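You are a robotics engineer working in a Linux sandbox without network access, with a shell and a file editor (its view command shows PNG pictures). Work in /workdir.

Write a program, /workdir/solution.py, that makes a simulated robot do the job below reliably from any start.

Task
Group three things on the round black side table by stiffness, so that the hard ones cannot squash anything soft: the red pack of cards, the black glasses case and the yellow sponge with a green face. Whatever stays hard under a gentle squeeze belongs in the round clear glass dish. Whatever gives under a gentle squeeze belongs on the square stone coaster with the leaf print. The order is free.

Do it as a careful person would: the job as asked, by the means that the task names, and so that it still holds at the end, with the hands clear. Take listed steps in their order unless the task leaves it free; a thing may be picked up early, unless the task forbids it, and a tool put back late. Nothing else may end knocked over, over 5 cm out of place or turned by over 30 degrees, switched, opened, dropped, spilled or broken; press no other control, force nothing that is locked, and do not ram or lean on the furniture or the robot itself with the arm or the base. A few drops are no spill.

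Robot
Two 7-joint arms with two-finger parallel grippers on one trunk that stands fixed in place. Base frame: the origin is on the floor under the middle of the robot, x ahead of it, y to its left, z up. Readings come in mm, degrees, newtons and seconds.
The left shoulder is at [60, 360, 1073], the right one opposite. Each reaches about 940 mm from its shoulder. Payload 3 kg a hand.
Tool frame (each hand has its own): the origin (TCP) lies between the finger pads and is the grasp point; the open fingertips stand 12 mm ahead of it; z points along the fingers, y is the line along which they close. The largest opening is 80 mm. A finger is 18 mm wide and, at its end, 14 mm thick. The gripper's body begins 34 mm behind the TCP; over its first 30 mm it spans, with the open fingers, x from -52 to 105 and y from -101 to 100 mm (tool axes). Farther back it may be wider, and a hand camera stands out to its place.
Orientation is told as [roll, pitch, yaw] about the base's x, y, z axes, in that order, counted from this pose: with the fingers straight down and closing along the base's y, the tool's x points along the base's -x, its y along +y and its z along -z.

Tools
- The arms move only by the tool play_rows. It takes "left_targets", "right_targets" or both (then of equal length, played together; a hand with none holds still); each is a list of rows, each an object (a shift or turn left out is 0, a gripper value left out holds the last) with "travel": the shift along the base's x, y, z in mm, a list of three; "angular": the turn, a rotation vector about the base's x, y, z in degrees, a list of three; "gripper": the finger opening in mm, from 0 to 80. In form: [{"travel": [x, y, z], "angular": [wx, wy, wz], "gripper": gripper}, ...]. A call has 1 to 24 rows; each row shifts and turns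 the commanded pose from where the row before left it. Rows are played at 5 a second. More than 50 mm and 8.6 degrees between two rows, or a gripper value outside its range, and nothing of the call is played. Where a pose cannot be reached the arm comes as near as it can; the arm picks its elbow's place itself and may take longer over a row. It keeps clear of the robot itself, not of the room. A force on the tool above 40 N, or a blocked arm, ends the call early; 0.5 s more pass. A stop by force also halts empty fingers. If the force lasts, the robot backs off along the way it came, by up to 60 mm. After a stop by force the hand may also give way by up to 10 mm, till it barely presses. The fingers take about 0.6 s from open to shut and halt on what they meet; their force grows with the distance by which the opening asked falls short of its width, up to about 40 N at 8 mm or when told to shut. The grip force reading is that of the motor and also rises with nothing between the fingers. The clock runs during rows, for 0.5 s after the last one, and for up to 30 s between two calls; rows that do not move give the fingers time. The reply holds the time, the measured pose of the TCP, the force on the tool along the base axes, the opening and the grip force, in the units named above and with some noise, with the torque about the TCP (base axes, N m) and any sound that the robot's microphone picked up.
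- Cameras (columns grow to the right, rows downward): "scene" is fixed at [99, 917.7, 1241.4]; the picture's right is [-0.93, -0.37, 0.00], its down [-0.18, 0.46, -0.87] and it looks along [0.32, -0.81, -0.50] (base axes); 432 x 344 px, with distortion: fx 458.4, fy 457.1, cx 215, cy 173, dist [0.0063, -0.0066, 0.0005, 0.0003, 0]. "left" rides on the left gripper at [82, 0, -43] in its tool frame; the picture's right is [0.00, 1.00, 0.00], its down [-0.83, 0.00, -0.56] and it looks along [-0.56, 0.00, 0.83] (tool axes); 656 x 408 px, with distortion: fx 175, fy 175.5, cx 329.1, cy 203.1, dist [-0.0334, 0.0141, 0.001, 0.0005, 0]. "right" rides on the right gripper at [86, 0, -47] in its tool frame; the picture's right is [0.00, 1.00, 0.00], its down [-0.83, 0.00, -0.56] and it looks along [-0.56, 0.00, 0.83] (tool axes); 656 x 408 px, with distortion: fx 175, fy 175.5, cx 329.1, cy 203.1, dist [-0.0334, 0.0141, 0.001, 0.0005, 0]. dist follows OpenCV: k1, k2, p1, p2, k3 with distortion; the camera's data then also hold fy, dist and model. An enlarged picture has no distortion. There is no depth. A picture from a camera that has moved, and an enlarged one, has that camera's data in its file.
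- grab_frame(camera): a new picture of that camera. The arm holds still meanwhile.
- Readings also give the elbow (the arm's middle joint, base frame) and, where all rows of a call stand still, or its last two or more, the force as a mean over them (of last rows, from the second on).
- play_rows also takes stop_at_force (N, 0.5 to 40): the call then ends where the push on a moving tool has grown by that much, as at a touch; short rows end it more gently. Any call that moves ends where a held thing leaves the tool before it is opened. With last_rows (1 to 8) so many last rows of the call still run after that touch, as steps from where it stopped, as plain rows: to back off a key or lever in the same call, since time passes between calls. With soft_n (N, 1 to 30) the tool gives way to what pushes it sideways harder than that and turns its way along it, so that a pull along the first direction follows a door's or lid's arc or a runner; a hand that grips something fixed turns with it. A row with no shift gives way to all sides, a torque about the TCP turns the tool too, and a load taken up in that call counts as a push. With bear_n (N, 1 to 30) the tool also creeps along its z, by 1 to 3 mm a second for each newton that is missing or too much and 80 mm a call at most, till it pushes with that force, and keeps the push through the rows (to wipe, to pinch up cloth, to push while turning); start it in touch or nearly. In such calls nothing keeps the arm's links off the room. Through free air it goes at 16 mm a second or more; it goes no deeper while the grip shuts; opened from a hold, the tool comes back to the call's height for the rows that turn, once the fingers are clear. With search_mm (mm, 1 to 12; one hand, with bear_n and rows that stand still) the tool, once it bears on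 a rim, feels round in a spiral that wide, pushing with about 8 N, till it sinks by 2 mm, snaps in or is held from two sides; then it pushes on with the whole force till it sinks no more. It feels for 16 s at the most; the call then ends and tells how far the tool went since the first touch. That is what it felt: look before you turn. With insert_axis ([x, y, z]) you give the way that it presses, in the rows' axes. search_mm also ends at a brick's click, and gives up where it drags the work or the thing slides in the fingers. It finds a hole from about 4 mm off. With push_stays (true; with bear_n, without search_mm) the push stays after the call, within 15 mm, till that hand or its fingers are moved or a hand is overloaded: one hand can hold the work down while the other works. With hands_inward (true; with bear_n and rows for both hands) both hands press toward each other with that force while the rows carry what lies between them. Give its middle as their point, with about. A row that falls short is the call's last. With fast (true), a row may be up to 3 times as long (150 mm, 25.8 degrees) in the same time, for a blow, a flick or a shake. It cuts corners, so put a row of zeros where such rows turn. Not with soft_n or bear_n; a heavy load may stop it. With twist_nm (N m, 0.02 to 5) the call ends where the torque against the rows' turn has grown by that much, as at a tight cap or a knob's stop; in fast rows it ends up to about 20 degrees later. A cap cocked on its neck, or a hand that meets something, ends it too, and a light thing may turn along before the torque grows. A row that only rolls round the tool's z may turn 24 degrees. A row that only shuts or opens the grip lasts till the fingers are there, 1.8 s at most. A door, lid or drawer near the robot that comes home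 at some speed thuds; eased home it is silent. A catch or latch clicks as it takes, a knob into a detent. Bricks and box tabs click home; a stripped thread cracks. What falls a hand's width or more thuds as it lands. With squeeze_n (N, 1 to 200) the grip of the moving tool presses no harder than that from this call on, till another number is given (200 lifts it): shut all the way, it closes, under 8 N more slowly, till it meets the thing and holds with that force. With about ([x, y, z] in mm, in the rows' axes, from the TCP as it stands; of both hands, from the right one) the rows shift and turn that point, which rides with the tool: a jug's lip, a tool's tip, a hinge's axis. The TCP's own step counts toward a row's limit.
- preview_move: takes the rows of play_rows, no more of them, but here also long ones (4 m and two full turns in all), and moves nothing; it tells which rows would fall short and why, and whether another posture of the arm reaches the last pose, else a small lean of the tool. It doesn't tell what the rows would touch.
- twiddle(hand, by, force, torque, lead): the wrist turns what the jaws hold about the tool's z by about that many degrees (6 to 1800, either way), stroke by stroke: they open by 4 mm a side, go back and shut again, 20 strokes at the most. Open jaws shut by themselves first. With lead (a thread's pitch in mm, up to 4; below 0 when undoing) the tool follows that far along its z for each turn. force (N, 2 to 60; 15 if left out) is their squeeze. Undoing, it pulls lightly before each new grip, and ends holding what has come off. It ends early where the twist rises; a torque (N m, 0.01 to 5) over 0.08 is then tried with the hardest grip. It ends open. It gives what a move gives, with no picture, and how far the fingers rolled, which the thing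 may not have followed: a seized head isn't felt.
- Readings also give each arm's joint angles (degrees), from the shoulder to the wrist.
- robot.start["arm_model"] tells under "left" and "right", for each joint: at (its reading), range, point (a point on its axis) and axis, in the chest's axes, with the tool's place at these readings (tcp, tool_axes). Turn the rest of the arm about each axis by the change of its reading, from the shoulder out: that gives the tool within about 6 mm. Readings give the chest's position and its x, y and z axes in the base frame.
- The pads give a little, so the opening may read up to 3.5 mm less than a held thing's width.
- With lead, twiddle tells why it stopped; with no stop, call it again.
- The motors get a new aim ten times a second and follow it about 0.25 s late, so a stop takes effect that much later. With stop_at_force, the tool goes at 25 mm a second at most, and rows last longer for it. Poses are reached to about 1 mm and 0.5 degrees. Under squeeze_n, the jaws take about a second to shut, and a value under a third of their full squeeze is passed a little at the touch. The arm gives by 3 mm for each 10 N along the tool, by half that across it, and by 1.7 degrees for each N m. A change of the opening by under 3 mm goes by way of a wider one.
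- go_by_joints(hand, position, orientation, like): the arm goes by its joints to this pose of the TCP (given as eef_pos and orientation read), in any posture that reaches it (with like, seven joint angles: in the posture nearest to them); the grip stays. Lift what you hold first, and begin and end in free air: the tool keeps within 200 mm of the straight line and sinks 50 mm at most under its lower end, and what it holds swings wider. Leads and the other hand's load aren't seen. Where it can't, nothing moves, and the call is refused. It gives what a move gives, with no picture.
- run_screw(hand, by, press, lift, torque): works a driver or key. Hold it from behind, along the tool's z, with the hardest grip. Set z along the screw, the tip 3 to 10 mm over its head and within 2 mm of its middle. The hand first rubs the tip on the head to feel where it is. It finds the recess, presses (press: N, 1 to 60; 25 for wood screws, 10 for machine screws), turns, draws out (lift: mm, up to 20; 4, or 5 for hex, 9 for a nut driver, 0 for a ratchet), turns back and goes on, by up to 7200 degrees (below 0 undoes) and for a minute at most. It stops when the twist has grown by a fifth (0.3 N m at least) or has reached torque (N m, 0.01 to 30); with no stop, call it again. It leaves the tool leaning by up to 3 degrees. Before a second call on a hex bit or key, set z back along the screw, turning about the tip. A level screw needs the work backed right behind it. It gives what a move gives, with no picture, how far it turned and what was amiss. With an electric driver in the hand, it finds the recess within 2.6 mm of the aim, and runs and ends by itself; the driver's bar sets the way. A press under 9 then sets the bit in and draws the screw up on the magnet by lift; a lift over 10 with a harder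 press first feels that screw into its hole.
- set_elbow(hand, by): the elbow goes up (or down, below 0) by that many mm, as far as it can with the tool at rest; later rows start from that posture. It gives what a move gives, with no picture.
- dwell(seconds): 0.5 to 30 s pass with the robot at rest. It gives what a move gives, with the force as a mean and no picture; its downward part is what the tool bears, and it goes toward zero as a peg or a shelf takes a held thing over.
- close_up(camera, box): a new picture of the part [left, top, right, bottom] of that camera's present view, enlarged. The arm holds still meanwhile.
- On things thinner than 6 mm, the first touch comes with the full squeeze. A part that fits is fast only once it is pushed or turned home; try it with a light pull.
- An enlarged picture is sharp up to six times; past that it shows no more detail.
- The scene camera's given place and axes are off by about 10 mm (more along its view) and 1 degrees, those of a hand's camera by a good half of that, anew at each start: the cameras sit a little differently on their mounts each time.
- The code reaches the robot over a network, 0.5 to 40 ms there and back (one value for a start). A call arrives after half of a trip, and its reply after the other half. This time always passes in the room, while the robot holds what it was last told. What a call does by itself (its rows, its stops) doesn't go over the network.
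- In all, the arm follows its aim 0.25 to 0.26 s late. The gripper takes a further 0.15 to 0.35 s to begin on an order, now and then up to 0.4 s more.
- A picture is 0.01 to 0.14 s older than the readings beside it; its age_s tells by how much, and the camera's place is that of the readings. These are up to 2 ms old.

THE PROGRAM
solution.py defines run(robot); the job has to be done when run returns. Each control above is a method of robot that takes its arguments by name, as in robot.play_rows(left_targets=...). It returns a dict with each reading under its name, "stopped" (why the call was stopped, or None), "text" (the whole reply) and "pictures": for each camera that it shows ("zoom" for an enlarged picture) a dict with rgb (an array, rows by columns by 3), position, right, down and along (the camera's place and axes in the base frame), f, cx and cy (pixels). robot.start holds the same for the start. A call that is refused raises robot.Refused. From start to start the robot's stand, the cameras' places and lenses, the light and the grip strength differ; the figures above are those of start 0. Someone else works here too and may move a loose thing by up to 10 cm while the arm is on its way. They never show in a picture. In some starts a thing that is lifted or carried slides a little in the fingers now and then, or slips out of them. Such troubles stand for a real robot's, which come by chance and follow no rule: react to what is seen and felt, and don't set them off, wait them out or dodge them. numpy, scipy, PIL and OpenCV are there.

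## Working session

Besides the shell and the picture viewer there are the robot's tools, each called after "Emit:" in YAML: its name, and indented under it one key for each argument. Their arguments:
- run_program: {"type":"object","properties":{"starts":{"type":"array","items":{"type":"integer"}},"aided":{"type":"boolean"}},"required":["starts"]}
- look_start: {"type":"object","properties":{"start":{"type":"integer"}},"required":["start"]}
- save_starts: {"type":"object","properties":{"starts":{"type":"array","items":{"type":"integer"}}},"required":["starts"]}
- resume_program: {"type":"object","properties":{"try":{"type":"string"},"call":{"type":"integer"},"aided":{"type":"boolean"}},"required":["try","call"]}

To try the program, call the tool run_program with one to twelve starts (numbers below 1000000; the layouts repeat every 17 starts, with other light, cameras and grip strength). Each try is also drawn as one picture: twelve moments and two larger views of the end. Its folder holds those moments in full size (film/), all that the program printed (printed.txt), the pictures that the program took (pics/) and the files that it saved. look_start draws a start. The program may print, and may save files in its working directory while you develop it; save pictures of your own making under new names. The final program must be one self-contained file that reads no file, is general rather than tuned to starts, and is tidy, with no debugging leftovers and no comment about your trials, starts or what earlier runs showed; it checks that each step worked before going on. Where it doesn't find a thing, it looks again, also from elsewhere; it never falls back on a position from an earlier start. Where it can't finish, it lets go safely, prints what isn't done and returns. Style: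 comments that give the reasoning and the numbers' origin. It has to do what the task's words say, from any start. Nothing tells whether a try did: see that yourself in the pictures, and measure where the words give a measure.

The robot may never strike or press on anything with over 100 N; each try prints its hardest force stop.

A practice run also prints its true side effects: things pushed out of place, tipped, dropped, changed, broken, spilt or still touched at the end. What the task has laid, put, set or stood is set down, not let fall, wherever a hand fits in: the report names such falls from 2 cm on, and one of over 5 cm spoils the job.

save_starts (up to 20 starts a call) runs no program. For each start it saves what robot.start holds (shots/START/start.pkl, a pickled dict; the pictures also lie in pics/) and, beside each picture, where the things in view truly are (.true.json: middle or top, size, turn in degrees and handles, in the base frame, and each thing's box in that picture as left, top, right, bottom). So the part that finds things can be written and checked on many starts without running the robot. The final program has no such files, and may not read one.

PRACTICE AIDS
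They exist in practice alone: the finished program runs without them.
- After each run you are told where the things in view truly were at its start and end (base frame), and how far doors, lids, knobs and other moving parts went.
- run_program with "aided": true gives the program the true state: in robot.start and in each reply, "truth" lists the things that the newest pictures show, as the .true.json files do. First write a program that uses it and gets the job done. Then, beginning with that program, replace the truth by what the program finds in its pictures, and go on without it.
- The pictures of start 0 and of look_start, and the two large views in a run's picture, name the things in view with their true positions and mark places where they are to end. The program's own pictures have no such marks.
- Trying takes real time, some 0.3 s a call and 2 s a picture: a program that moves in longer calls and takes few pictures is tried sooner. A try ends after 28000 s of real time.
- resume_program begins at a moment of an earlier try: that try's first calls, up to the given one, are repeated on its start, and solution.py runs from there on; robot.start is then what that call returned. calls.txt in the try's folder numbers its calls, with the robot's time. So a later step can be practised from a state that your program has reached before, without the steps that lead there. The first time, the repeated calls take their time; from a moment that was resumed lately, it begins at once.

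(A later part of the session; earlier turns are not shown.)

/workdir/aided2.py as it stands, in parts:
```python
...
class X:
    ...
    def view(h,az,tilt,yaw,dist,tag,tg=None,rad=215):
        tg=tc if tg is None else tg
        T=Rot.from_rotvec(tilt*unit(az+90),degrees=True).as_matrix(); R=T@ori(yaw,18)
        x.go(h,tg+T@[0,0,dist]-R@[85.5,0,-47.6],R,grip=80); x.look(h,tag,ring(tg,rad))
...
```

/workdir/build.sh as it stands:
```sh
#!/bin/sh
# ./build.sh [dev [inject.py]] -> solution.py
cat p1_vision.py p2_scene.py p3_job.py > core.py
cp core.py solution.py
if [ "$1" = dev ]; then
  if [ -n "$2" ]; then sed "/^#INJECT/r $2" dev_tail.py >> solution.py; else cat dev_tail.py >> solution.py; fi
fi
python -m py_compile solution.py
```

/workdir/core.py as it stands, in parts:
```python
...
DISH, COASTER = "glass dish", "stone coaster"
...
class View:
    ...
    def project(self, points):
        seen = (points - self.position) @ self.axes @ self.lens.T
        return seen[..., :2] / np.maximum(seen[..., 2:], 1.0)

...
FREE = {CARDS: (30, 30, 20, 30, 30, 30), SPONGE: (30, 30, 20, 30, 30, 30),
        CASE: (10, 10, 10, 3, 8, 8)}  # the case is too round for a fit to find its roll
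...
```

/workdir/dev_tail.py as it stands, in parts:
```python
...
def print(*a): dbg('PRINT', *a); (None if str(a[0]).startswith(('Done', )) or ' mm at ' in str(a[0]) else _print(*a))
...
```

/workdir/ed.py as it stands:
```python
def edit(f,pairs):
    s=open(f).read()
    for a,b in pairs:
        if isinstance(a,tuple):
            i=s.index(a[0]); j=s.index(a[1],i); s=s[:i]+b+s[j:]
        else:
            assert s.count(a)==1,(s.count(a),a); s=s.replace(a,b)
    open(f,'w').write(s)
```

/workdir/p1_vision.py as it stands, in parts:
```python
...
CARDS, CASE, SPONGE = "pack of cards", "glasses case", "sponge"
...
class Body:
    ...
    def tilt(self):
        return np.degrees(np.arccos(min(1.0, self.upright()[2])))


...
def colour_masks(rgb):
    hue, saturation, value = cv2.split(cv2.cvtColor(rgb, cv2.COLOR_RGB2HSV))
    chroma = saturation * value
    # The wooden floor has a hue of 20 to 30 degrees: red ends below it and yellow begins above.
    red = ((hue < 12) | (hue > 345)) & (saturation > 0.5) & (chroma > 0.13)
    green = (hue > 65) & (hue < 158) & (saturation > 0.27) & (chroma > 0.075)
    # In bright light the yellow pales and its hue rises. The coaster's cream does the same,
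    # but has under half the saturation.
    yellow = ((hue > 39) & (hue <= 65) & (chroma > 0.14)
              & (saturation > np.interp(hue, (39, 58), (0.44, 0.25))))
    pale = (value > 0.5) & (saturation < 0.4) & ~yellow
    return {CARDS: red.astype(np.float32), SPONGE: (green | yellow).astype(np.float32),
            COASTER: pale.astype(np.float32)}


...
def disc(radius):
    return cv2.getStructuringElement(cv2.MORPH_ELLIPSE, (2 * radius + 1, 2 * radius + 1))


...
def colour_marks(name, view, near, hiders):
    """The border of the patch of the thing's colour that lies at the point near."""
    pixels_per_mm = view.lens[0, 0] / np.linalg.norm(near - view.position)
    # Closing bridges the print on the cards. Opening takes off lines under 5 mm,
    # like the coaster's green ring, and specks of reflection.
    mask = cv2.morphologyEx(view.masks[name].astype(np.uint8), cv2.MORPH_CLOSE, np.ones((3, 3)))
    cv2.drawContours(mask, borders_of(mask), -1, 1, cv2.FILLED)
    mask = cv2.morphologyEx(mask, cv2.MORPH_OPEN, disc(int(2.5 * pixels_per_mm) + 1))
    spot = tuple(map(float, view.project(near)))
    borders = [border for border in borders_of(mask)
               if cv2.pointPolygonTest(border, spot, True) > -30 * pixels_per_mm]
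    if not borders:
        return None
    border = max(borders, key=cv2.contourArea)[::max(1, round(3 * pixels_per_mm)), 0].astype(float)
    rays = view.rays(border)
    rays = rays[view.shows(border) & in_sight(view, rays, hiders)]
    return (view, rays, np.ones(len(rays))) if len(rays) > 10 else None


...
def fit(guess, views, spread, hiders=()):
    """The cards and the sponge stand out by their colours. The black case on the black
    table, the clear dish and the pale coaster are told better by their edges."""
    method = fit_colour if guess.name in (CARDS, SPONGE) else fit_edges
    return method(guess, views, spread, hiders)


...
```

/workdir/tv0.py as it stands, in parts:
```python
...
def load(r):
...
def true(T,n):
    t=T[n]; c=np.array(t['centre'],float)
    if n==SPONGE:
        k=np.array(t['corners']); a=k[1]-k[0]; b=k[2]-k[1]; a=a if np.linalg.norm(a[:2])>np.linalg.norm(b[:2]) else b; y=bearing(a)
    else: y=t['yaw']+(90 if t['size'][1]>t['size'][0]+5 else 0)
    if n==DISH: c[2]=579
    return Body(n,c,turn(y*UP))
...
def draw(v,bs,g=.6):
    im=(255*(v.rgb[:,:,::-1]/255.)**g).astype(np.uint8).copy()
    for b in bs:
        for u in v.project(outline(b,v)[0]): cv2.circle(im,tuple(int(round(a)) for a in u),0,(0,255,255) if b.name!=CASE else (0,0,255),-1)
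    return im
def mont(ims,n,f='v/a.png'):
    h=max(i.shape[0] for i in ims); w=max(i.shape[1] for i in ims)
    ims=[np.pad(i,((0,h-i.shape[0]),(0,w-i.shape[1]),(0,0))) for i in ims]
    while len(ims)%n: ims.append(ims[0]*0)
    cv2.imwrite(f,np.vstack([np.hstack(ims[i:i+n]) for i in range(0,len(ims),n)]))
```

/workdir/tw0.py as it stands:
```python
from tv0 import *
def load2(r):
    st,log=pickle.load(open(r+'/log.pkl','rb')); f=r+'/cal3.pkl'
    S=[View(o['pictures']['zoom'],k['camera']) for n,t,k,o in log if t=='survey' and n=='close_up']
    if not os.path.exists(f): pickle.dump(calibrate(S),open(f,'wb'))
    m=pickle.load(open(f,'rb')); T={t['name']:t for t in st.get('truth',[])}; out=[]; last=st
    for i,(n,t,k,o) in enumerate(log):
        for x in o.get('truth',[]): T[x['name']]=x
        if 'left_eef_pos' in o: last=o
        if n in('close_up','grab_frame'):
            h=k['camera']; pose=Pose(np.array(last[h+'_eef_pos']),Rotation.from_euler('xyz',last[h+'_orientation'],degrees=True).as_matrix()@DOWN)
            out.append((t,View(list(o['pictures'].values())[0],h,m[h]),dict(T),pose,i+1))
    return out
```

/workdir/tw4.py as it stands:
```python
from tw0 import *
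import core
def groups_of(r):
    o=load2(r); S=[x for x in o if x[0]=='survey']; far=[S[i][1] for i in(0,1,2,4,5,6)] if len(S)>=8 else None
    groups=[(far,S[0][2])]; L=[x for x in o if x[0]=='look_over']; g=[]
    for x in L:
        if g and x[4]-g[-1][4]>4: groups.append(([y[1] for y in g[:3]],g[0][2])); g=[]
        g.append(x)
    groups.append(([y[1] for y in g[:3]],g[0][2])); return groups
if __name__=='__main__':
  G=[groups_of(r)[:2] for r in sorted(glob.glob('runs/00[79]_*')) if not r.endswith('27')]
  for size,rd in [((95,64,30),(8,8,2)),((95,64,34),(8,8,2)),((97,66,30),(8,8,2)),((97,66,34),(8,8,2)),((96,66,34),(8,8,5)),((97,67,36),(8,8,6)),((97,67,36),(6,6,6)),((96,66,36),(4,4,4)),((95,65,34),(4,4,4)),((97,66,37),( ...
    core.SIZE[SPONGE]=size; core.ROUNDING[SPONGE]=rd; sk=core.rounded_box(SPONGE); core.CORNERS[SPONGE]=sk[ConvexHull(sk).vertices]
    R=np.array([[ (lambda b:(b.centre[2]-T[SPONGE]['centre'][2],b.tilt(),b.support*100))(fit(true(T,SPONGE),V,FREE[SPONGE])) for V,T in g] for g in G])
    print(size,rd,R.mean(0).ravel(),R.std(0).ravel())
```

```bash
cd /workdir && awk '/approach glasses/{f=1} f' runs/010_start29/dbg.txt | grep -v -e look_over -e "sponge \[" -e "coaster \[" -e withdraw| cut -c1-175 | head -90; tail -22 runs/010_start31/dbg.txt | cut -c1-150
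```

```text
  71 approach glasses case r [ 429.2 -358.6  852.1] [ 0. -0.  0.] gap 79.7 F [0.0, 0.4, -0.2] t 133.5  
  72 approach glasses case l [706.   34.4 681.8] [   5.    0. -105.] gap 80.1 F [0.6, -0.7, -0.8] t 137.0  
  73 approach glasses case l [705.9  35.  612.1] [   5.    0. -105.] gap 80.1 F [-0.3, 1.0, 0.1] t 138.1  
  75 approach glasses case l [706.3  32.3 611.9] [   5.    0. -105.] gap 80.1 F [-0.5, 0.2, 0.3] t 139.1  
  76 approach glasses case l [710.7  31.3 563.5] [   5.    0. -105.] gap 80.1 F [0.0, 0.0, 0.8] t 141.8  
GRASP [710.3  31.2 563.8]     glasses case [716.8  29.4 557.9] yaw 75 tilt 0 sup 0.99  ERR [-1.2 -2.6  2.9] true yaw -105.0 tilt 1
  77 squeeze glasses case l [710.7  31.4 563.8] [   5.    0. -106.] gap 71.6 F [0.5, -0.1, 0.4] t 145.2 2 
  78 squeeze glasses case l [710.7  31.4 563.8] [   5.    0. -106.] gap 71.6 F [-0.1, 0.5, -0.1] t 146.9 5 
  79 squeeze glasses case l [710.7  31.4 563.8] [   5.    0. -106.] gap 71.6 F [-0.6, -0.1, -0.3] t 148.6 8 
PRINT The glasses case stays hard: 72 mm at 2 N, 72 mm at 8 N.
  80 squeeze glasses case l [710.7  31.4 563.7] [   5.    0. -106.] gap 69.4 F [-0.1, 0.3, 0.3] t 149.9 25 
  81 transport glasses case l [710.2  31.3 627.6] [   5.   -0. -106.] gap 69.4 F [-0.6, 0.6, -1.3] t 152.0  
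  82 transport glasses case l [648.1  53.2 628.8] [   4.    0. -116.] gap 46.2 F [0.6, 0.8, -0.2] t 153.5  stopped in row 5 (left hand): the held thing left the tool; the comm
PRINT The glasses case needs another try: it slipped out of the fingers.
  83 let_go l [648.5  52.8 628.8] [   3.    0. -116.] gap 0.0 F [-0.2, -0.1, 0.2] t 155.6  
UPDATE 3 views; middle [586.3  25.6 537.9] missing [] cpu 2.6
    pack of cards [517.  114.3 557.3] yaw 49 tilt 7 sup 0.81  ERR [ 0.  -0.7  1.3] true yaw -41.0 tilt 10
    glasses case [732.7  12.3 555. ] yaw 63 tilt 1 sup 0.89  ERR [ 0.7 -0.7  0. ] true yaw -118.0 tilt 180
    glass dish [542.6  94.  581.9] yaw 2 tilt 0 sup 0.83  ERR [-0.4  0.   2.9] true yaw -160.0 tilt 0
  95 approach glasses case l [430.5 360.  852.2] [0. 0. 0.] gap 80.1 F [-0.1, -0.1, 1.5] t 175.7  
  96 approach glasses case r [717.3 -27.  681. ] [ -1. -21.  64.] gap 79.7 F [0.3, 0.6, -0.4] t 178.9  
  97 approach glasses case r [717.3 -27.4 613. ] [ -1. -21.  64.] gap 79.7 F [-0.1, -0.1, -0.1] t 180.0  
  99 approach glasses case r [716.3 -25.3 611.9] [ -1. -21.  64.] gap 79.7 F [-0.2, 0.3, -0.2] t 181.0  
  100 approach glasses case r [725.6  -9.1 560.9] [ -2. -20.  64.] gap 79.7 F [0.6, -0.9, 0.4] t 183.9  
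GRASP [725.7  -9.1 560.6]     glasses case [730.2  13.4 555. ] yaw 63 tilt 1 sup 0.92  ERR [-1.8  0.4  0. ] true yaw -118.0 tilt 180
  101 squeeze glasses case r [725.2  -9.1 560.6] [ -2. -20.  64.] gap 64.1 F [0.1, 0.4, 0.6] t 187.6 2 stopped in row 6 (right hand): the held thing left the tool; the command
  102 squeeze glasses case r [725.1  -9.2 560.7] [ -2. -20.  64.] gap 63.3 F [-0.3, -1.3, 0.7] t 189.3 2 
  103 squeeze glasses case r [725.2  -9.2 560.7] [ -2. -20.  64.] gap 63.3 F [0.3, 0.6, 0.2] t 191.0 5 
  104 squeeze glasses case r [725.2  -9.2 560.8] [ -2. -20.  64.] gap 63.3 F [0.0, -0.2, 0.8] t 192.7 8 
  105 squeeze glasses case r [725.2  -9.2 560.8] [ -2. -20.  64.] gap 61.1 F [-0.4, -0.4, 0.5] t 194.0 25 
  106 transport glasses case r [725.6  -8.9 626.7] [ -2. -20.  64.] gap 61.1 F [0.0, -0.5, 0.0] t 196.1  
  107 transport glasses case r [654.9  18.4 628.1] [ -3. -20.  59.] gap 37.4 F [-1.3, 1.7, 1.8] t 197.7  stopped in row 6 (right hand): the held thing left the tool; the comma
PRINT The glasses case needs another try: it slipped out of the fingers.
  108 let_go r [656.6  16.4 626.7] [ -3. -20.  59.] gap 0.1 F [0.4, 0.8, -1.0] t 199.8  
UPDATE 3 views; middle [586.3  25.6 537.9] missing [] cpu 2.7
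    pack of cards [517.  114.8 557.3] yaw 49 tilt 7 sup 0.92  ERR [ 0.  -0.2  1.3] true yaw -41.0 tilt 10
    glasses case [661.2  53.5 558.9] yaw 81 tilt 3 sup 0.86  ERR [0.2 0.5 3.9] true yaw -99.0 tilt 165
    glass dish [542.8  94.5 581.9] yaw 4 tilt 0 sup 0.80  ERR [-0.2  0.5  2.9] true yaw -160.0 tilt 0
  120 approach glasses case r [ 428.8 -360.8  852.5] [-0. -0.  0.] gap 79.8 F [0.4, -0.6, -0.4] t 218.0  
  121 approach glasses case l [683.3  69.2 681.6] [-12.  -0. -99.] gap 80.1 F [0.4, 0.0, -0.8] t 221.5  
  122 approach glasses case l [683.3  69.7 615.5] [-12.  -0. -99.] gap 80.1 F [-0.8, 1.0, -0.2] t 222.6  
  124 approach glasses case l [683.1  68.9 615.1] [-12.  -1. -99.] gap 80.1 F [0.1, 0.5, -0.3] t 223.6  
  125 approach glasses case l [673.5  70.  572.5] [-12.  -0. -99.] gap 80.1 F [-0.1, 0.7, -0.5] t 226.1  
GRASP [673.6  70.  571.7]     glasses case [661.5  51.6 558.9] yaw 81 tilt 3 sup 0.91  ERR [ 0.5 -1.4  3.9] true yaw -99.0 tilt 165
  126 squeeze glasses case l [673.8  69.8 573.1] [ -13.   -0. -100.] gap 71.8 F [-0.2, 0.3, 3.3] t 232.6 2 
  127 squeeze glasses case l [673.8  69.8 573.1] [ -13.   -0. -100.] gap 71.8 F [-1.2, 0.8, 2.1] t 234.3 5 
  128 squeeze glasses case l [673.9  69.9 573.7] [ -12.   -1. -100.] gap 68.9 F [-1.9, 0.7, 3.6] t 236.5 8 
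  129 squeeze glasses case l [673.9  69.9 573.7] [ -12.   -1. -100.] gap 68.9 F [-1.7, 1.3, 2.5] t 238.2 11 
  130 squeeze glasses case l [673.9  70.2 573.8] [-12.  -1. -99.] gap 68.8 F [-1.6, 0.2, 5.2] t 239.9 14 
  131 squeeze glasses case l [673.9  69.9 574.3] [ -12.   -1. -100.] gap 67.0 F [-3.4, 2.6, 6.7] t 241.2 25 
  132 transport glasses case l [673.2  70.1 635.1] [-12.  -1. -99.] gap 30.2 F [-0.2, 0.0, 0.4] t 243.4  
PRINT The glasses case needs another try: it slipped out of the fingers.
  133 let_go l [672.9  70.1 634.9] [-12.  -1. -99.] gap 0.1 F [0.8, 0.0, 0.0] t 245.5  
UPDATE 3 views; middle [586.3  25.6 537.9] missing [] cpu 2.9
    pack of cards [517.3 103.1 557.3] yaw 54 tilt 7 sup 0.67  ERR [0.3 0.1 1.3] true yaw -36.0 tilt 9
    glasses case [680.6  47.8 557.4] yaw 78 tilt 2 sup 0.90  ERR [-0.4 -0.2  2.4] true yaw -103.0 tilt 179
    glass dish [543.9  85.6 581.9] yaw 5 tilt 0 sup 0.81  ERR [-0.1 -0.4  2.9] true yaw -155.0 tilt 0
  145 approach glasses case l [700.   62.5 681.8] [  -9.   -9. -102.] gap 80.1 F [0.1, 0.0, -0.3] t 267.4  
  146 approach glasses case l [699.   63.8 613.5] [  -9.   -9. -102.] gap 80.1 F [0.7, 0.1, -0.4] t 268.5  
  148 approach glasses case l [698.6  62.6 614.1] [  -9.   -9. -102.] gap 80.1 F [0.8, -0.8, -0.2] t 269.5  
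  149 approach glasses case l [695.   58.8 585.3] [  -9.   -9. -102.] gap 80.0 F [0.5, -0.7, 1.2] t 271.6  stopped in row 2 (left hand): the force on the tool changed by as mu
PRINT The glasses case needs another try: the fingers met something on the way down.
  150 let_go l [695.   58.8 585.3] [  -9.   -9. -102.] gap 80.1 F [-0.2, 0.4, -0.3] t 273.7  
UPDATE 3 views; middle [586.3  25.6 537.9] missing [] cpu 0.7
    pack of cards [517.3 103.1 557.3] yaw 54 tilt 7 sup 0.74  ERR [0.3 0.1 1.3] true yaw -36.0 tilt 9
    glasses case [680.3  47.9 557.9] yaw 77 tilt 0 sup 0.91  ERR [-0.7 -0.1  2.9] true yaw -103.0 tilt 179
    glass dish [543.8  85.7 581.9] yaw 5 tilt 0 sup 0.80  ERR [-0.2 -0.3  2.9] true yaw -155.0 tilt 0
  162 approach glasses case l [692.6  46.5 681.4] [  -5.    0. -103.] gap 80.1 F [0.2, -0.2, -0.3] t 292.8  
  163 approach glasses case l [692.   46.5 616.1] [  -5.    0. -103.] gap 80.1 F [0.2, 0.6, 0.5] t 293.9  
  165 approach glasses case l [690.9  43.3 615.1] [  -5.    0. -104.] gap 80.1 F [-1.1, 0.0, 0.8] t 294.9  
  166 approach glasses case l [688.4  43.4 587.2] [  -5.    0. -104.] gap 80.1 F [-0.4, 0.5, -0.1] t 296.9  stopped in row 2 (left hand): the force on the tool changed by as m
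PRINT The glasses case needs another try: the fingers met something on the way down.
  167 let_go l [688.5  43.4 587.4] [  -5.    0. -104.] gap 80.1 F [0.7, 0.6, -1.2] t 299.0  
UPDATE 3 views; middle [586.3  25.6 537.9] missing [] cpu 0.7
    pack of cards [517.4 102.9 557.3] yaw 54 tilt 7 sup 0.72  ERR [ 0.4 -0.1  1.3] true yaw -36.0 tilt 9
    glasses case [680.3  47.6 557.9] yaw 77 tilt 0 sup 0.92  ERR [-0.7 -0.4  2.9] true yaw -103.0 tilt 179
    glass dish [543.8  85.4 581.9] yaw 5 tilt 0 sup 0.80  ERR [-0.2 -0.6  2.9] true yaw -155.0 tilt 0
  179 approach glasses case l [430.1 361.3 853.6] [-0.  0. -0.] gap 80.1 F [-0.9, -0.4, 0.6] t 316.6  
  180 approach glasses case r [689.2  -7.3 680.3] [ 16. -30.  73.] gap 79.8 F [0.0, 0.1, -0.4] t 320.1  
  181 approach glasses case r [691.5  -8.6 612.1] [ 17. -30.  72.] gap 79.8 F [0.2, 0.0, 0.2] t 321.2  
  183 approach glasses case r [687.3   4.8 612.2] [ 10. -20.  77.] gap 79.8 F [0.3, -0.6, -0.1] t 322.4  
  185 approach glasses case r [689.2   0.7 611.9] [ 11. -30.  78.] gap 79.8 F [0.8, -0.1, 0.1] t 323.7  
  187 approach glasses case r [687.4   6.  611.9] [ 10. -20.  77.] gap 79.8 F [-0.3, -1.0, 0.2] t 325.0  
  189 approach glasses case r [684.3  18.6 581.2] [ 10. -20.  77.] gap 79.8 F [0.9, 0.0, 0.2] t 327.2  stopped in row 2 (right hand): the force on the tool changed by as much 
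PRINT The glasses case needs another try: the fingers met something on the way down.
  190 let_go r [684.4  18.5 581.4] [ 10. -20.  77.] gap 79.8 F [0.1, -1.2, 0.2] t 329.3  
UPDATE 3 views; middle [586.3  25.6 537.9] missing [] cpu 0.7
    pack of cards [516.7 101.6 557.3] yaw 55 tilt 7 sup 0.93  ERR [-0.3 -0.4  1.3] true yaw -35.0 tilt 9
    glasses case [680.3  48.6 557.9] yaw 77 tilt 0 sup 0.89  ERR [-0.7  0.6  2.9] true yaw -103.0 tilt 179
    glass dish [543.8  84.6 581.9] yaw 1 tilt 0 sup 0.83  ERR [-0.2 -0.4  2.9] true yaw -153.0 tilt 0
  91 look_over l [603.4 129.9 749.5] [-19.  20.  34.] gap 80.0 F [0.4, 0.2, 0.1] t 170.3  
  93 look_over l [540.9  53.3 766.8] [-12.  -3.  38.] gap 80.0 F [0.6, -0.4, -0.2] t 172.0  
  95 look_over l [652.1  -1.  762.9] [16.  9. 44.] gap 80.0 F [0.3, -0.4, 0.4] t 173.8  
UPDATE 3 views; middle [586.6  25.7 535.4] missing ['pack of cards'] cpu 0.9
    pack of cards [572.1  78.  557.2] yaw 58 tilt 14 sup 0.65  ERR [ 1.1 -0.   1.2] true yaw -31.0 tilt 11
    sponge [535.3 -77.1 561.9] yaw 17 tilt 0 sup 0.83  ERR [ 0.3 -0.1  0.9] true yaw None tilt None
    glasses case [516.7 110.9 571.6] yaw -121 tilt 0 sup 0.84  ERR [-0.3  0.9  0.6] true yaw -120.0 tilt 7
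    glass dish [542.7  94.8 579.4] yaw 4 tilt 0 sup 0.89  ERR [-0.3 -0.2  0.4] true yaw -160.0 tilt 0
    stone coaster [535.8 -76.  540.2] yaw 17 tilt 0 sup 0.85  ERR [ 0.8 -0.   0.2] true yaw -163.0 tilt 0
  97 look_over l [573.8  53.7 809.7] [   3.   -2. -100.] gap 80.0 F [0.5, 0.3, -0.3] t 179.7  
  99 look_over l [533.2  14.4 805.6] [  4.  -7. -10.] gap 80.0 F [-0.3, 0.1, -0.2] t 183.1  
  101 look_over l [598.4 181.  764.5] [-5. 38. 78.] gap 80.0 F [-0.2, 0.1, 0.0] t 187.2  
UPDATE 6 views; middle [586.6  25.7 535.4] missing ['pack of cards'] cpu 1.5
    pack of cards [572.1  78.  557.2] yaw 58 tilt 14 sup 0.65  ERR [ 1.1 -0.   1.2] true yaw -31.0 tilt 11
    sponge [535.3 -77.  561.9] yaw 17 tilt 0 sup 0.76  ERR [0.3 0.  0.9] true yaw None tilt None
    glasses case [516.5 110.3 572.9] yaw -122 tilt 0 sup 0.79  ERR [-0.5  0.3  1.9] true yaw -120.0 tilt 7
    glass dish [542.4  94.9 579.4] yaw 1 tilt 0 sup 0.89  ERR [-0.6 -0.1  0.4] true yaw -160.0 tilt 0
    stone coaster [535.2 -76.3 540.2] yaw 17 tilt 0 sup 0.92  ERR [ 0.2 -0.3  0.2] true yaw -163.0 tilt 0
  103 look_over l [430.7 361.  850. ] [0. 0. 0.] gap 80.0 F [0.5, -1.0, -0.4] t 192.5  
PRINT Done: the sponge rests in its place, the stone coaster.
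PRINT NOT DONE: the pack of cards was not found.
PRINT Done: the glasses case rests in its place, the glass dish.
```

View /workdir/runs/010_start29/film.png

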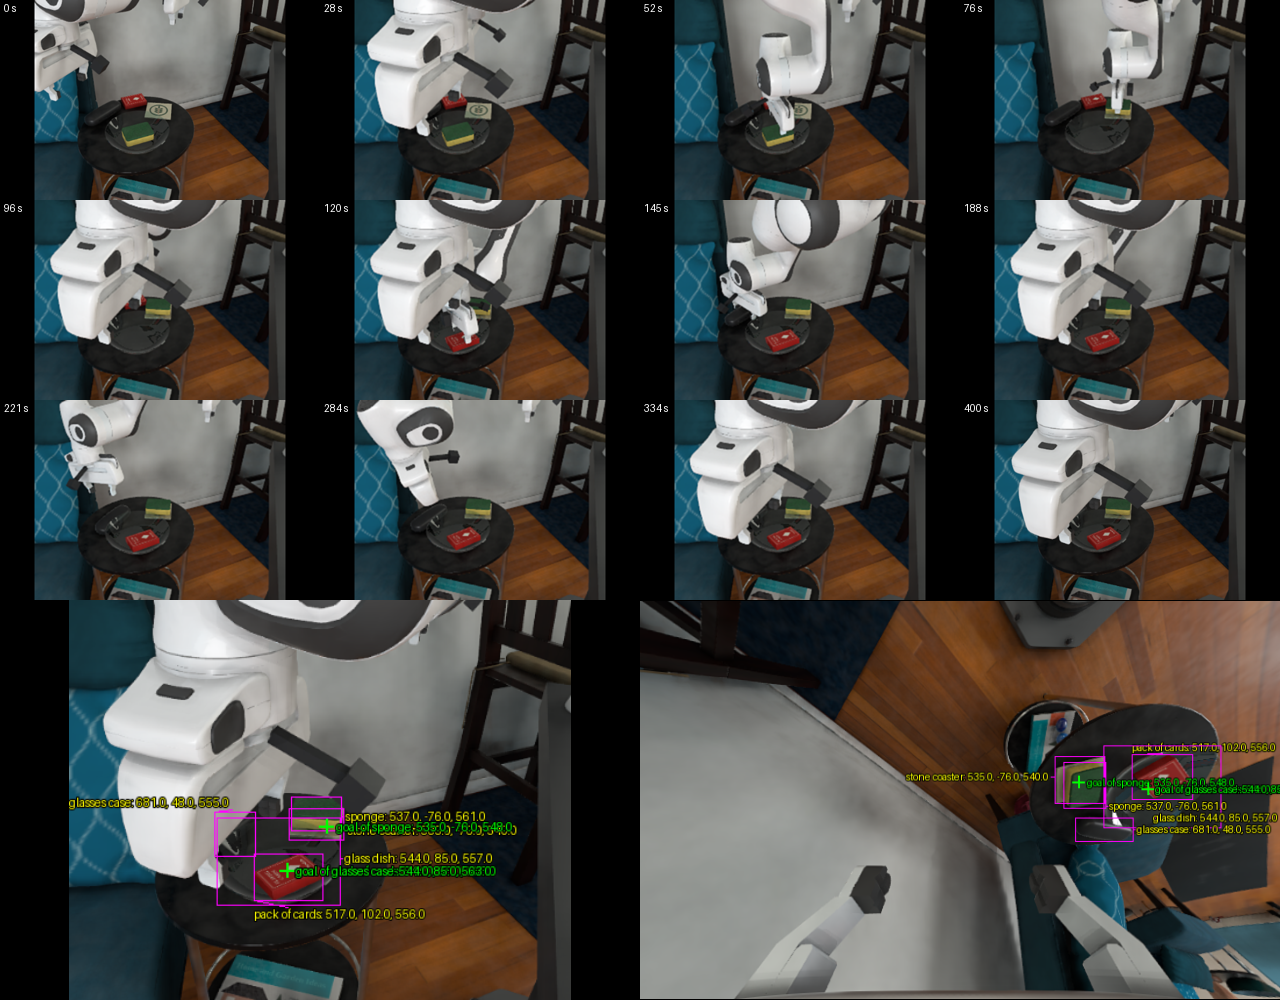

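```bash
cd /workdir && for r in runs/009_start23 runs/009_start25 runs/009_start14 runs/009_start16 runs/009_start17; do echo $r; grep -e "PRINT" -e "left the tool" -e TOUCH $r/dbg.txt | cut -c1-140 | grep -v -e Done -e "mm at"; done; ls runs/006_start14; for s in 14 16 17; do echo $s; grep -n -i -e "left the tool" -e slip runs/006_start$s/dbg.txt | cut -c1-200; tail -8 runs/006_start$s/dbg.txt | cut -c1-200; done; cat runs/010_start29/printed.txt | tail -5; ls runs/010_start29
```

```text
runs/009_start23
TOUCH early 5.7 planned [464.5 -74.8 566.5]
TOUCH early 12.7 planned [464.7 -75.7 565.9]
TOUCH early -1.1 planned [504.1  75.1 567.4]
  102 transport glasses case l [640.9  30.  624.7] [  -0.   -0. -104.] gap 0.3 F [-1.2, 0.0, 0.3] t 184.6  stopped in row 5 (left hand): the
PRINT The glasses case needs another try: it slipped out of the fingers.
TOUCH early 5.8 planned [445.1 104.1 575. ]
runs/009_start25
TOUCH early 1.6 planned [534.9 -75.4 568.9]
  55 transport pack of cards r [654.5 -95.1 624. ] [-0. -0. 45.] gap 0.1 F [-0.3, 0.2, 0.2] t 108.9  stopped in row 5 (right hand): the held
PRINT The pack of cards needs another try: it slipped out of the fingers.
TOUCH early 0.5 planned [516.  117.4 570. ]
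  101 transport glasses case l [581.   74.2 628. ] [   4.    0. -127.] gap 0.1 F [-0.2, -0.1, 0.4] t 181.5  stopped in row 9 (left hand): th
PRINT The glasses case needs another try: it slipped out of the fingers.
TOUCH early -2.8 planned [550.4  70.1 584. ]
runs/009_start14
TOUCH early -0.1 planned [535.  -75.1 566.3]
TOUCH early -1.9 planned [515.6 117.5 567.4]
TOUCH early -0.8 planned [563.6  79.3 578.9]
runs/009_start16
TOUCH early 3.1 planned [535.8 -75.8 565.4]
TOUCH early 4.3 planned [512.9 112.1 567.7]
TOUCH early -3.0 planned [566.   84.4 581.9]
runs/009_start17
TOUCH early 5.1 planned [465.6 -75.7 566. ]
TOUCH early 1.3 planned [497.7  65.8 567. ]
TOUCH early 10.7 planned [452.5 108.3 576.1]
cal2.pkl
cal3.pkl
calls.txt
dbg.txt
film
film.png
log.pkl
pics
printed.txt
solution.py
14
34:go r [654. -95. 614.] err [-0.1  0.8 -0.3] gap 25.7 t 70.3 stopped in row 5 (right hand): the held thing left the tool; the commanded pose is now the measured one
45:go r [652. -93. 614.] err [-0.2 -0.3 -0.3] gap 19.7 t 88.2 stopped in row 5 (right hand): the held thing left the tool; the commanded pose is now the measured one
go l [566.  88. 550.] err [ 0.7  0.2 32.8] gap 66.5 t 144.2 stopped in row 12 (left hand): the force on the tool changed by as much as was asked; the commanded pose now lies on the row's line, as far 
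     truth play_rows pack of cards [514.0, 101.0, 555.0] -> [519.0, 100.0, 555.0] -17.0 8
     truth play_rows glass dish [543.0, 94.0, 557.0] -> [547.0, 93.0, 557.0] -161.0 0
  grip 79.7 {} gap 79.9 gf 0.0 146.4 
go l [566.  88. 640.] err [-0.6  1.  -4. ] gap 79.9 t 148.4 
go l [624.   6. 765.] err [-1.3  0.1 -1.5] gap 79.9 t 150.1 
go l [579. 133. 752.] err [ 0.7  0.4 -0.7] gap 79.9 t 152.0 
RESULT glasses case [24. -6. 13.] 20
16
54:go l [718.  32. 619.] err [ 0.6 -1.8  1. ] gap 47.7 t 101.2 stopped in row 4 (left hand): the held thing left the tool; the commanded pose is now the measured one
68:go l [566.  88. 619.] err [2.2 1.4 2. ] gap 28.2 t 121.4 stopped in row 9 (left hand): the held thing left the tool; the commanded pose is now the measured one
     truth play_rows pack of cards [506.0, 102.0, 559.0] -> [509.0, 102.0, 557.0] -16.0 12
go l [553.  86. 575.] err [ 0.4  1.7 10.7] gap 80.0 t 131.3 stopped in row 2 (left hand): the force on the tool changed by as much as was asked; the commanded pose now lies on the row's line, as far a
go l [558.  85. 669.] err [ 0.9 -1.1  0.7] gap 80.0 t 132.6 
go l [554.  86. 679.] err [-0.1 -0.7 -0.5] gap 80.0 t 133.6 
go l [554.  86. 617.] err [-0.9 -2.3 -1.8] gap 80.0 t 134.7 
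     truth play_rows pack of cards [509.0, 102.0, 557.0] -> [512.0, 101.0, 556.0] -16.0 9
go l [554.  86. 575.] err [ 0.5 -0.6  8.2] gap 79.9 t 137.0 stopped in row 2 (left hand): the force on the tool changed by as much as was asked; the commanded pose now lies on the row's line, as far a
go l [559.  85. 669.] err [0.6 1.4 0. ] gap 80.0 t 138.3 
17
36:go r [436. 104. 614.] err [ 21.8 -28.8   1.2] gap 22.8 t 72.1 stopped in row 13 (right hand): the held thing left the tool; the commanded pose is now the measured one
go l [496.  87. 619.] err [-1.5  0.4 -0.5] gap 69.0 t 115.3 
go l [496.  87. 550.] err [-1.3 -0.8 67.2] gap 69.0 t 116.3 stopped in row 2 (left hand): the force on the tool changed by as much as was asked; the commanded pose now lies on the row's line, as far a
     truth play_rows glasses case [498.0, 83.0, 610.0] -> [490.0, 89.0, 585.0] -109.0 27
  grip 79.9 {} gap 79.8 gf 0.0 117.8 
go l [496.  87. 640.] err [-0.1  0.1 -0.2] gap 79.8 t 119.2 
go l [553.   6. 765.] err [-0.4  0.1  3. ] gap 79.8 t 120.9 
go l [508. 133. 752.] err [-0.4 -0.1 -1.1] gap 79.8 t 122.6 
RESULT glasses case [17. -4. 28.] 27
The glasses case needs another try: the fingers met something on the way down.
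The glasses case needs another try: the fingers met something on the way down.
The glasses case needs another try: the fingers met something on the way down.
The glasses case needs another try: the fingers met something on the way down.
NOT DONE: the glasses case is not in its place.
calls.txt
dbg.txt
film
film.png
log.pkl
pics
printed.txt
solution.py
```

```bash
cd /workdir && python - <<'E'
import pickle
st,log=pickle.load(open('runs/010_start29/log.pkl','rb'))
for i in [76,80,81,82,83,100,102,105,106,107,108,125,126,131,132,133]:
    n,t,k,o=log[i-1]; c=[x for x in o.get('truth',[]) if x['name']=='glasses case']
    h='left' if 'left_targets' in k else 'right'
    print(i,t[:9],o[h+'_eef_pos'],o[h+'_finger_gap'],o[h+'_grasp_force'],o[h+'_torque'],c and (c[0]['centre'],c[0]['yaw'],c[0]['tilt']),[l for l in o['text'].split('\n') if 'sound' in l or 'hear' in l or 'thud' in l])
print(log[131][3]['text'][:900])
E
```

```text
76 approach  [710.7, 31.3, 563.5] 80.1 0.1 [-0.03, -0.02, 0.0] ([718.0, 32.0, 555.0], -105.0, 1) []
80 squeeze g [710.7, 31.4, 563.7] 69.4 21.7 [0.04, -0.01, 0.02] ([716.0, 32.0, 555.0], -105.0, 1) []
81 transport [710.2, 31.3, 627.6] 69.4 22.0 [0.03, -0.01, 0.04] ([715.0, 32.0, 619.0], -105.0, 1) []
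82 transport [648.1, 53.2, 628.8] 46.2 0.0 [-0.02, -0.01, 0.03] ([732.0, 13.0, 555.0], -118.0, 180) []
83 let_go [648.5, 52.8, 628.8] 0.0 22.6 [-0.05, -0.02, -0.01] ([732.0, 13.0, 555.0], -118.0, 180) []
100 approach  [725.6, -9.1, 560.9] 79.7 0.1 [0.01, 0.0, 0.03] ([732.0, 13.0, 555.0], -118.0, 180) []
102 squeeze g [725.1, -9.2, 560.7] 63.3 5.2 [-0.04, 0.02, 0.01] ([738.0, 13.0, 558.0], -121.0, 169) []
105 squeeze g [725.2, -9.2, 560.8] 61.1 23.6 [-0.02, -0.03, -0.02] ([738.0, 13.0, 558.0], -121.0, 169) []
106 transport [725.6, -8.9, 626.7] 61.1 23.8 [-0.04, 0.02, -0.01] ([739.0, 13.0, 624.0], -121.0, 169) []
107 transport [654.9, 18.4, 628.1] 37.4 0.2 [-0.16, -0.04, 0.01] ([661.0, 53.0, 555.0], -99.0, 165) []
108 let_go [656.6, 16.4, 626.7] 0.1 33.0 [0.0, 0.03, 0.0] ([661.0, 53.0, 555.0], -99.0, 165) []
125 approach  [673.5, 70.0, 572.5] 80.1 0.0 [0.04, -0.05, -0.01] ([661.0, 53.0, 555.0], -99.0, 165) []
126 squeeze g [673.8, 69.8, 573.1] 71.8 3.7 [-0.03, 0.06, -0.1] ([663.0, 52.0, 555.0], -102.0, 165) []
131 squeeze g [673.9, 69.9, 574.3] 67.0 22.4 [-0.03, 0.02, -0.12] ([662.0, 52.0, 556.0], -102.0, 163) []
132 transport [673.2, 70.1, 635.1] 30.2 0.2 [0.0, 0.02, 0.02] ([681.0, 48.0, 555.0], -103.0, 179) []
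133 let_go [672.9, 70.1, 634.9] 0.1 32.3 [0.0, -0.04, 0.01] ([681.0, 48.0, 555.0], -103.0, 179) []
t: 243.4
left_eef_pos: [673.2, 70.1, 635.1]
left_orientation: [-12.4, -0.7, -99.3]
left_contact_force: [-0.2, 0.0, 0.4]
left_torque: [0.0, 0.02, 0.02]
left_finger_gap: 30.2
left_grasp_force: 0.2
left_joint angles: [23.3, 71.0, 1.6, 69.2, 2.8, 51.7, -77.3]
left_elbow: [358.5, 228.1, 1098.4]
right_eef_pos: [429.2, -360.4, 852.3]
right_orientation: [-0.1, -0.4, 0.1]
right_contact_force: [-0.7, -0.2, 1.1]
right_torque: [-0.01, 0.03, 0.01]
right_finger_gap: 79.8
right_grasp_force: 0.0
right_joint angles: [21.4, -2.1, -22.0, 162.0, -2.6, 19.5, 1.7]
right_elbow: [134.3, -365.0, 1391.6]
left joints allow a turn about the tool's z of: [150.0, -210.0]
chest position: [0.1, -0.0, 1073.0]
chest axes: [[1.0, 0.0, 0.0001], [0.0, 1.0, 0.0], [-0.0001, 0.0, 1.0]]
```

```bash
cd /workdir && export OMP_NUM_THREADS=1 && grep "pack of cards \[" runs/010_start31/dbg.txt | cut -c1-130; cat > tw1.py <<'E'
from tw0 import *
r,name=sys.argv[1:3]; calls=list(map(int,sys.argv[3:]))
o=load2(r)
V=[x for x in o if x[4] in calls]
T=V[0][2]; print(T[name])
b=true(T,name)
ims=[]
for t,v,_,p,n in V:
    c=v.project(b.centre).astype(int)
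    im=draw(v,[]); m=(v.masks[name if name in v.masks else COASTER]*255).astype(np.uint8)
    sl=np.s_[max(0,c[1]-100):c[1]+100,max(0,c[0]-110):c[0]+110]
    ims+= [cv2.resize(im[sl],None,fx=1.6,fy=1.6,interpolation=cv2.INTER_CUBIC),cv2.resize(np.dstack([m]*3)[sl],None,fx=1.6,fy=1.6)]
    H=cv2.cvtColor(v.rgb.astype(np.float32)/255,cv2.COLOR_RGB2HSV); print([ (H[int(u[1]),int(u[0])]*[1,100,100]).round().tolist() for u in v.project(b.centre+np.array([[30,20,9],[-30,20,9],[30,-20,9]])@b.axes.T)])
mont(ims[0::2]+ims[1::2],len(V))
E
python tw1.py runs/010_start31 "pack of cards" 92 94 96
```

```text
    pack of cards [654.1 -94.6 544.7] yaw 45 tilt 0 sup 0.83  ERR [0.1 0.4 0.7] true yaw -45.0 tilt 0
    pack of cards [653.7 -94.6 544.7] yaw 46 tilt 0 sup 0.85  ERR [-0.3  0.4  0.7] true yaw -45.0 tilt 0
GRASP [655.4 -95.5 550.7]     pack of cards [655.4 -95.5 544.7] yaw 45 tilt 0 sup 0.98  ERR [ 1.4 -0.5  0.7] true yaw -45.0 tilt 0
    pack of cards [572.1  78.  557.2] yaw 58 tilt 14 sup 0.65  ERR [ 1.1 -0.   1.2] true yaw -32.0 tilt 11
    pack of cards [572.1  78.  557.2] yaw 58 tilt 14 sup 0.65  ERR [ 1.1 -0.   1.2] true yaw -31.0 tilt 11
    pack of cards [572.1  78.  557.2] yaw 58 tilt 14 sup 0.65  ERR [ 1.1 -0.   1.2] true yaw -31.0 tilt 11
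{'name': 'pack of cards', 'centre': [571.0, 78.0, 556.0], 'size': [66.0, 92.0, 19.0], 'yaw': -31.0, 'tilt': 11, 'foot_top_z': [541.0, 572.0]}
[[26.0, 22.0, 49.0], [3.0, 67.0, 55.0], [3.0, 60.0, 91.0]]
[[16.0, 21.0, 80.0], [3.0, 69.0, 61.0], [2.0, 57.0, 92.0]]
[[12.0, 24.0, 73.0], [2.0, 70.0, 55.0], [2.0, 44.0, 98.0]]
```

View /workdir/v/a.png

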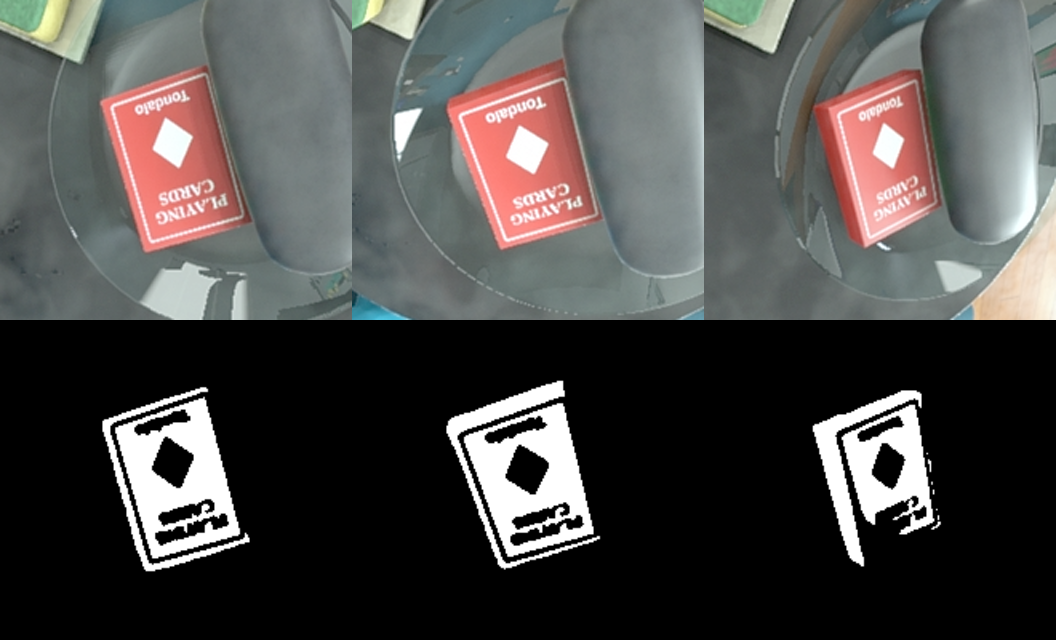

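```bash
cd /workdir && export OMP_NUM_THREADS=1 && cat > tw5.py <<'E'
from tw4 import *
R={CARDS:[],SPONGE:[]}
for r in sorted(glob.glob('runs/007_*')+glob.glob('runs/009_*')+glob.glob('runs/010_*')):
    if r in('runs/009_start27','runs/009_start21'): continue
    for V,T in groups_of(r)[:4]:
        case=fit(true(T,CASE),V,FREE[CASE])
        for n in R:
            t=true(T,n); b=fit(t,V,FREE[n],[case]); b=fit(b,V,FREE[n],[case]); e=err(b,T); e[4]=b.tilt()-min(T[n].get('tilt') or 0,180-(T[n].get('tilt') or 0)); R[n].append(e)
            if e[5]<55 or abs(e[4])>10 or abs(e[:3]).max()>5: print(r[-11:],n,e)
for n in R: A=np.array(R[n]); print(n,len(A),'mean',A.mean(0),'sd',A.std(0))
E
python tw5.py; python - <<'E'
from ed import edit
edit('p1_vision.py',[
('''    red = ((hue < 12) | (hue > 345)) & (saturation > 0.5) & (chroma > 0.13)
''','''    # Glare pales the red.
    red = (((hue < 12) | (hue > 345)) & (chroma > 0.13)
           & (saturation > np.interp(value, (0.6, 0.95), (0.5, 0.3))))
'''),
('''    mask = cv2.morphologyEx(view.masks[name].astype(np.uint8), cv2.MORPH_CLOSE, np.ones((3, 3)))
''','''    bridge = disc(int(1.5 * pixels_per_mm) + 1 if name == CARDS else 1)
    mask = cv2.morphologyEx(view.masks[name].astype(np.uint8), cv2.MORPH_CLOSE, bridge)
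''')])
E
./build.sh dev; echo NEW; python tw5.py
```

```text
/007_start1 pack of cards [-3.3  0.1 -5.2  1.5 29.3 68.7]
009_start16 pack of cards [ 1.2 -0.3 -5.1  2.1  9.  53.9]
009_start17 pack of cards [-2.2 -0.6 10.2 -0.5 33.  66.3]
009_start17 pack of cards [ 4.8  5.6  2.2 -6.3 19.8 41.7]
009_start23 pack of cards [-3.2  0.6 10.  -0.9 35.1 62.1]
010_start31 pack of cards [ 1.6  5.3 -8.4  4.  12.1 29.4]
010_start32 pack of cards [ 0.3 -0.3 -1.8 -0.8 11.9 70.9]
010_start33 pack of cards [-0.5  1.3 -0.5 -1.8 26.2 41.4]
010_start35 pack of cards [ 1.1 -0.2  0.1  0.4 16.7 57.6]
010_start38 pack of cards [ 0.8  1.9 -6.2  1.6 18.9 53.2]
pack of cards 100 mean [ 0.   0.4  0.5  0.1  2.7 78.8] sd [ 1.1  1.1  2.3  1.   7.1 11.4]
sponge 100 mean [-0.2  0.5  0.5 -0.1  2.7 85.7] sd [0.7 0.7 1.  0.3 1.4 3.2]
NEW
010_start35 pack of cards [ 1.2 -0.2 -0.  -0.7 12.8 61.8]
pack of cards 100 mean [-0.   0.3  0.8  0.1  1.1 85.5] sd [0.9 0.8 1.1 0.5 2.4 6.4]
sponge 100 mean [-0.2  0.5  0.5 -0.1  2.8 85.8] sd [0.7 0.7 1.  0.3 1.4 3.3]
```

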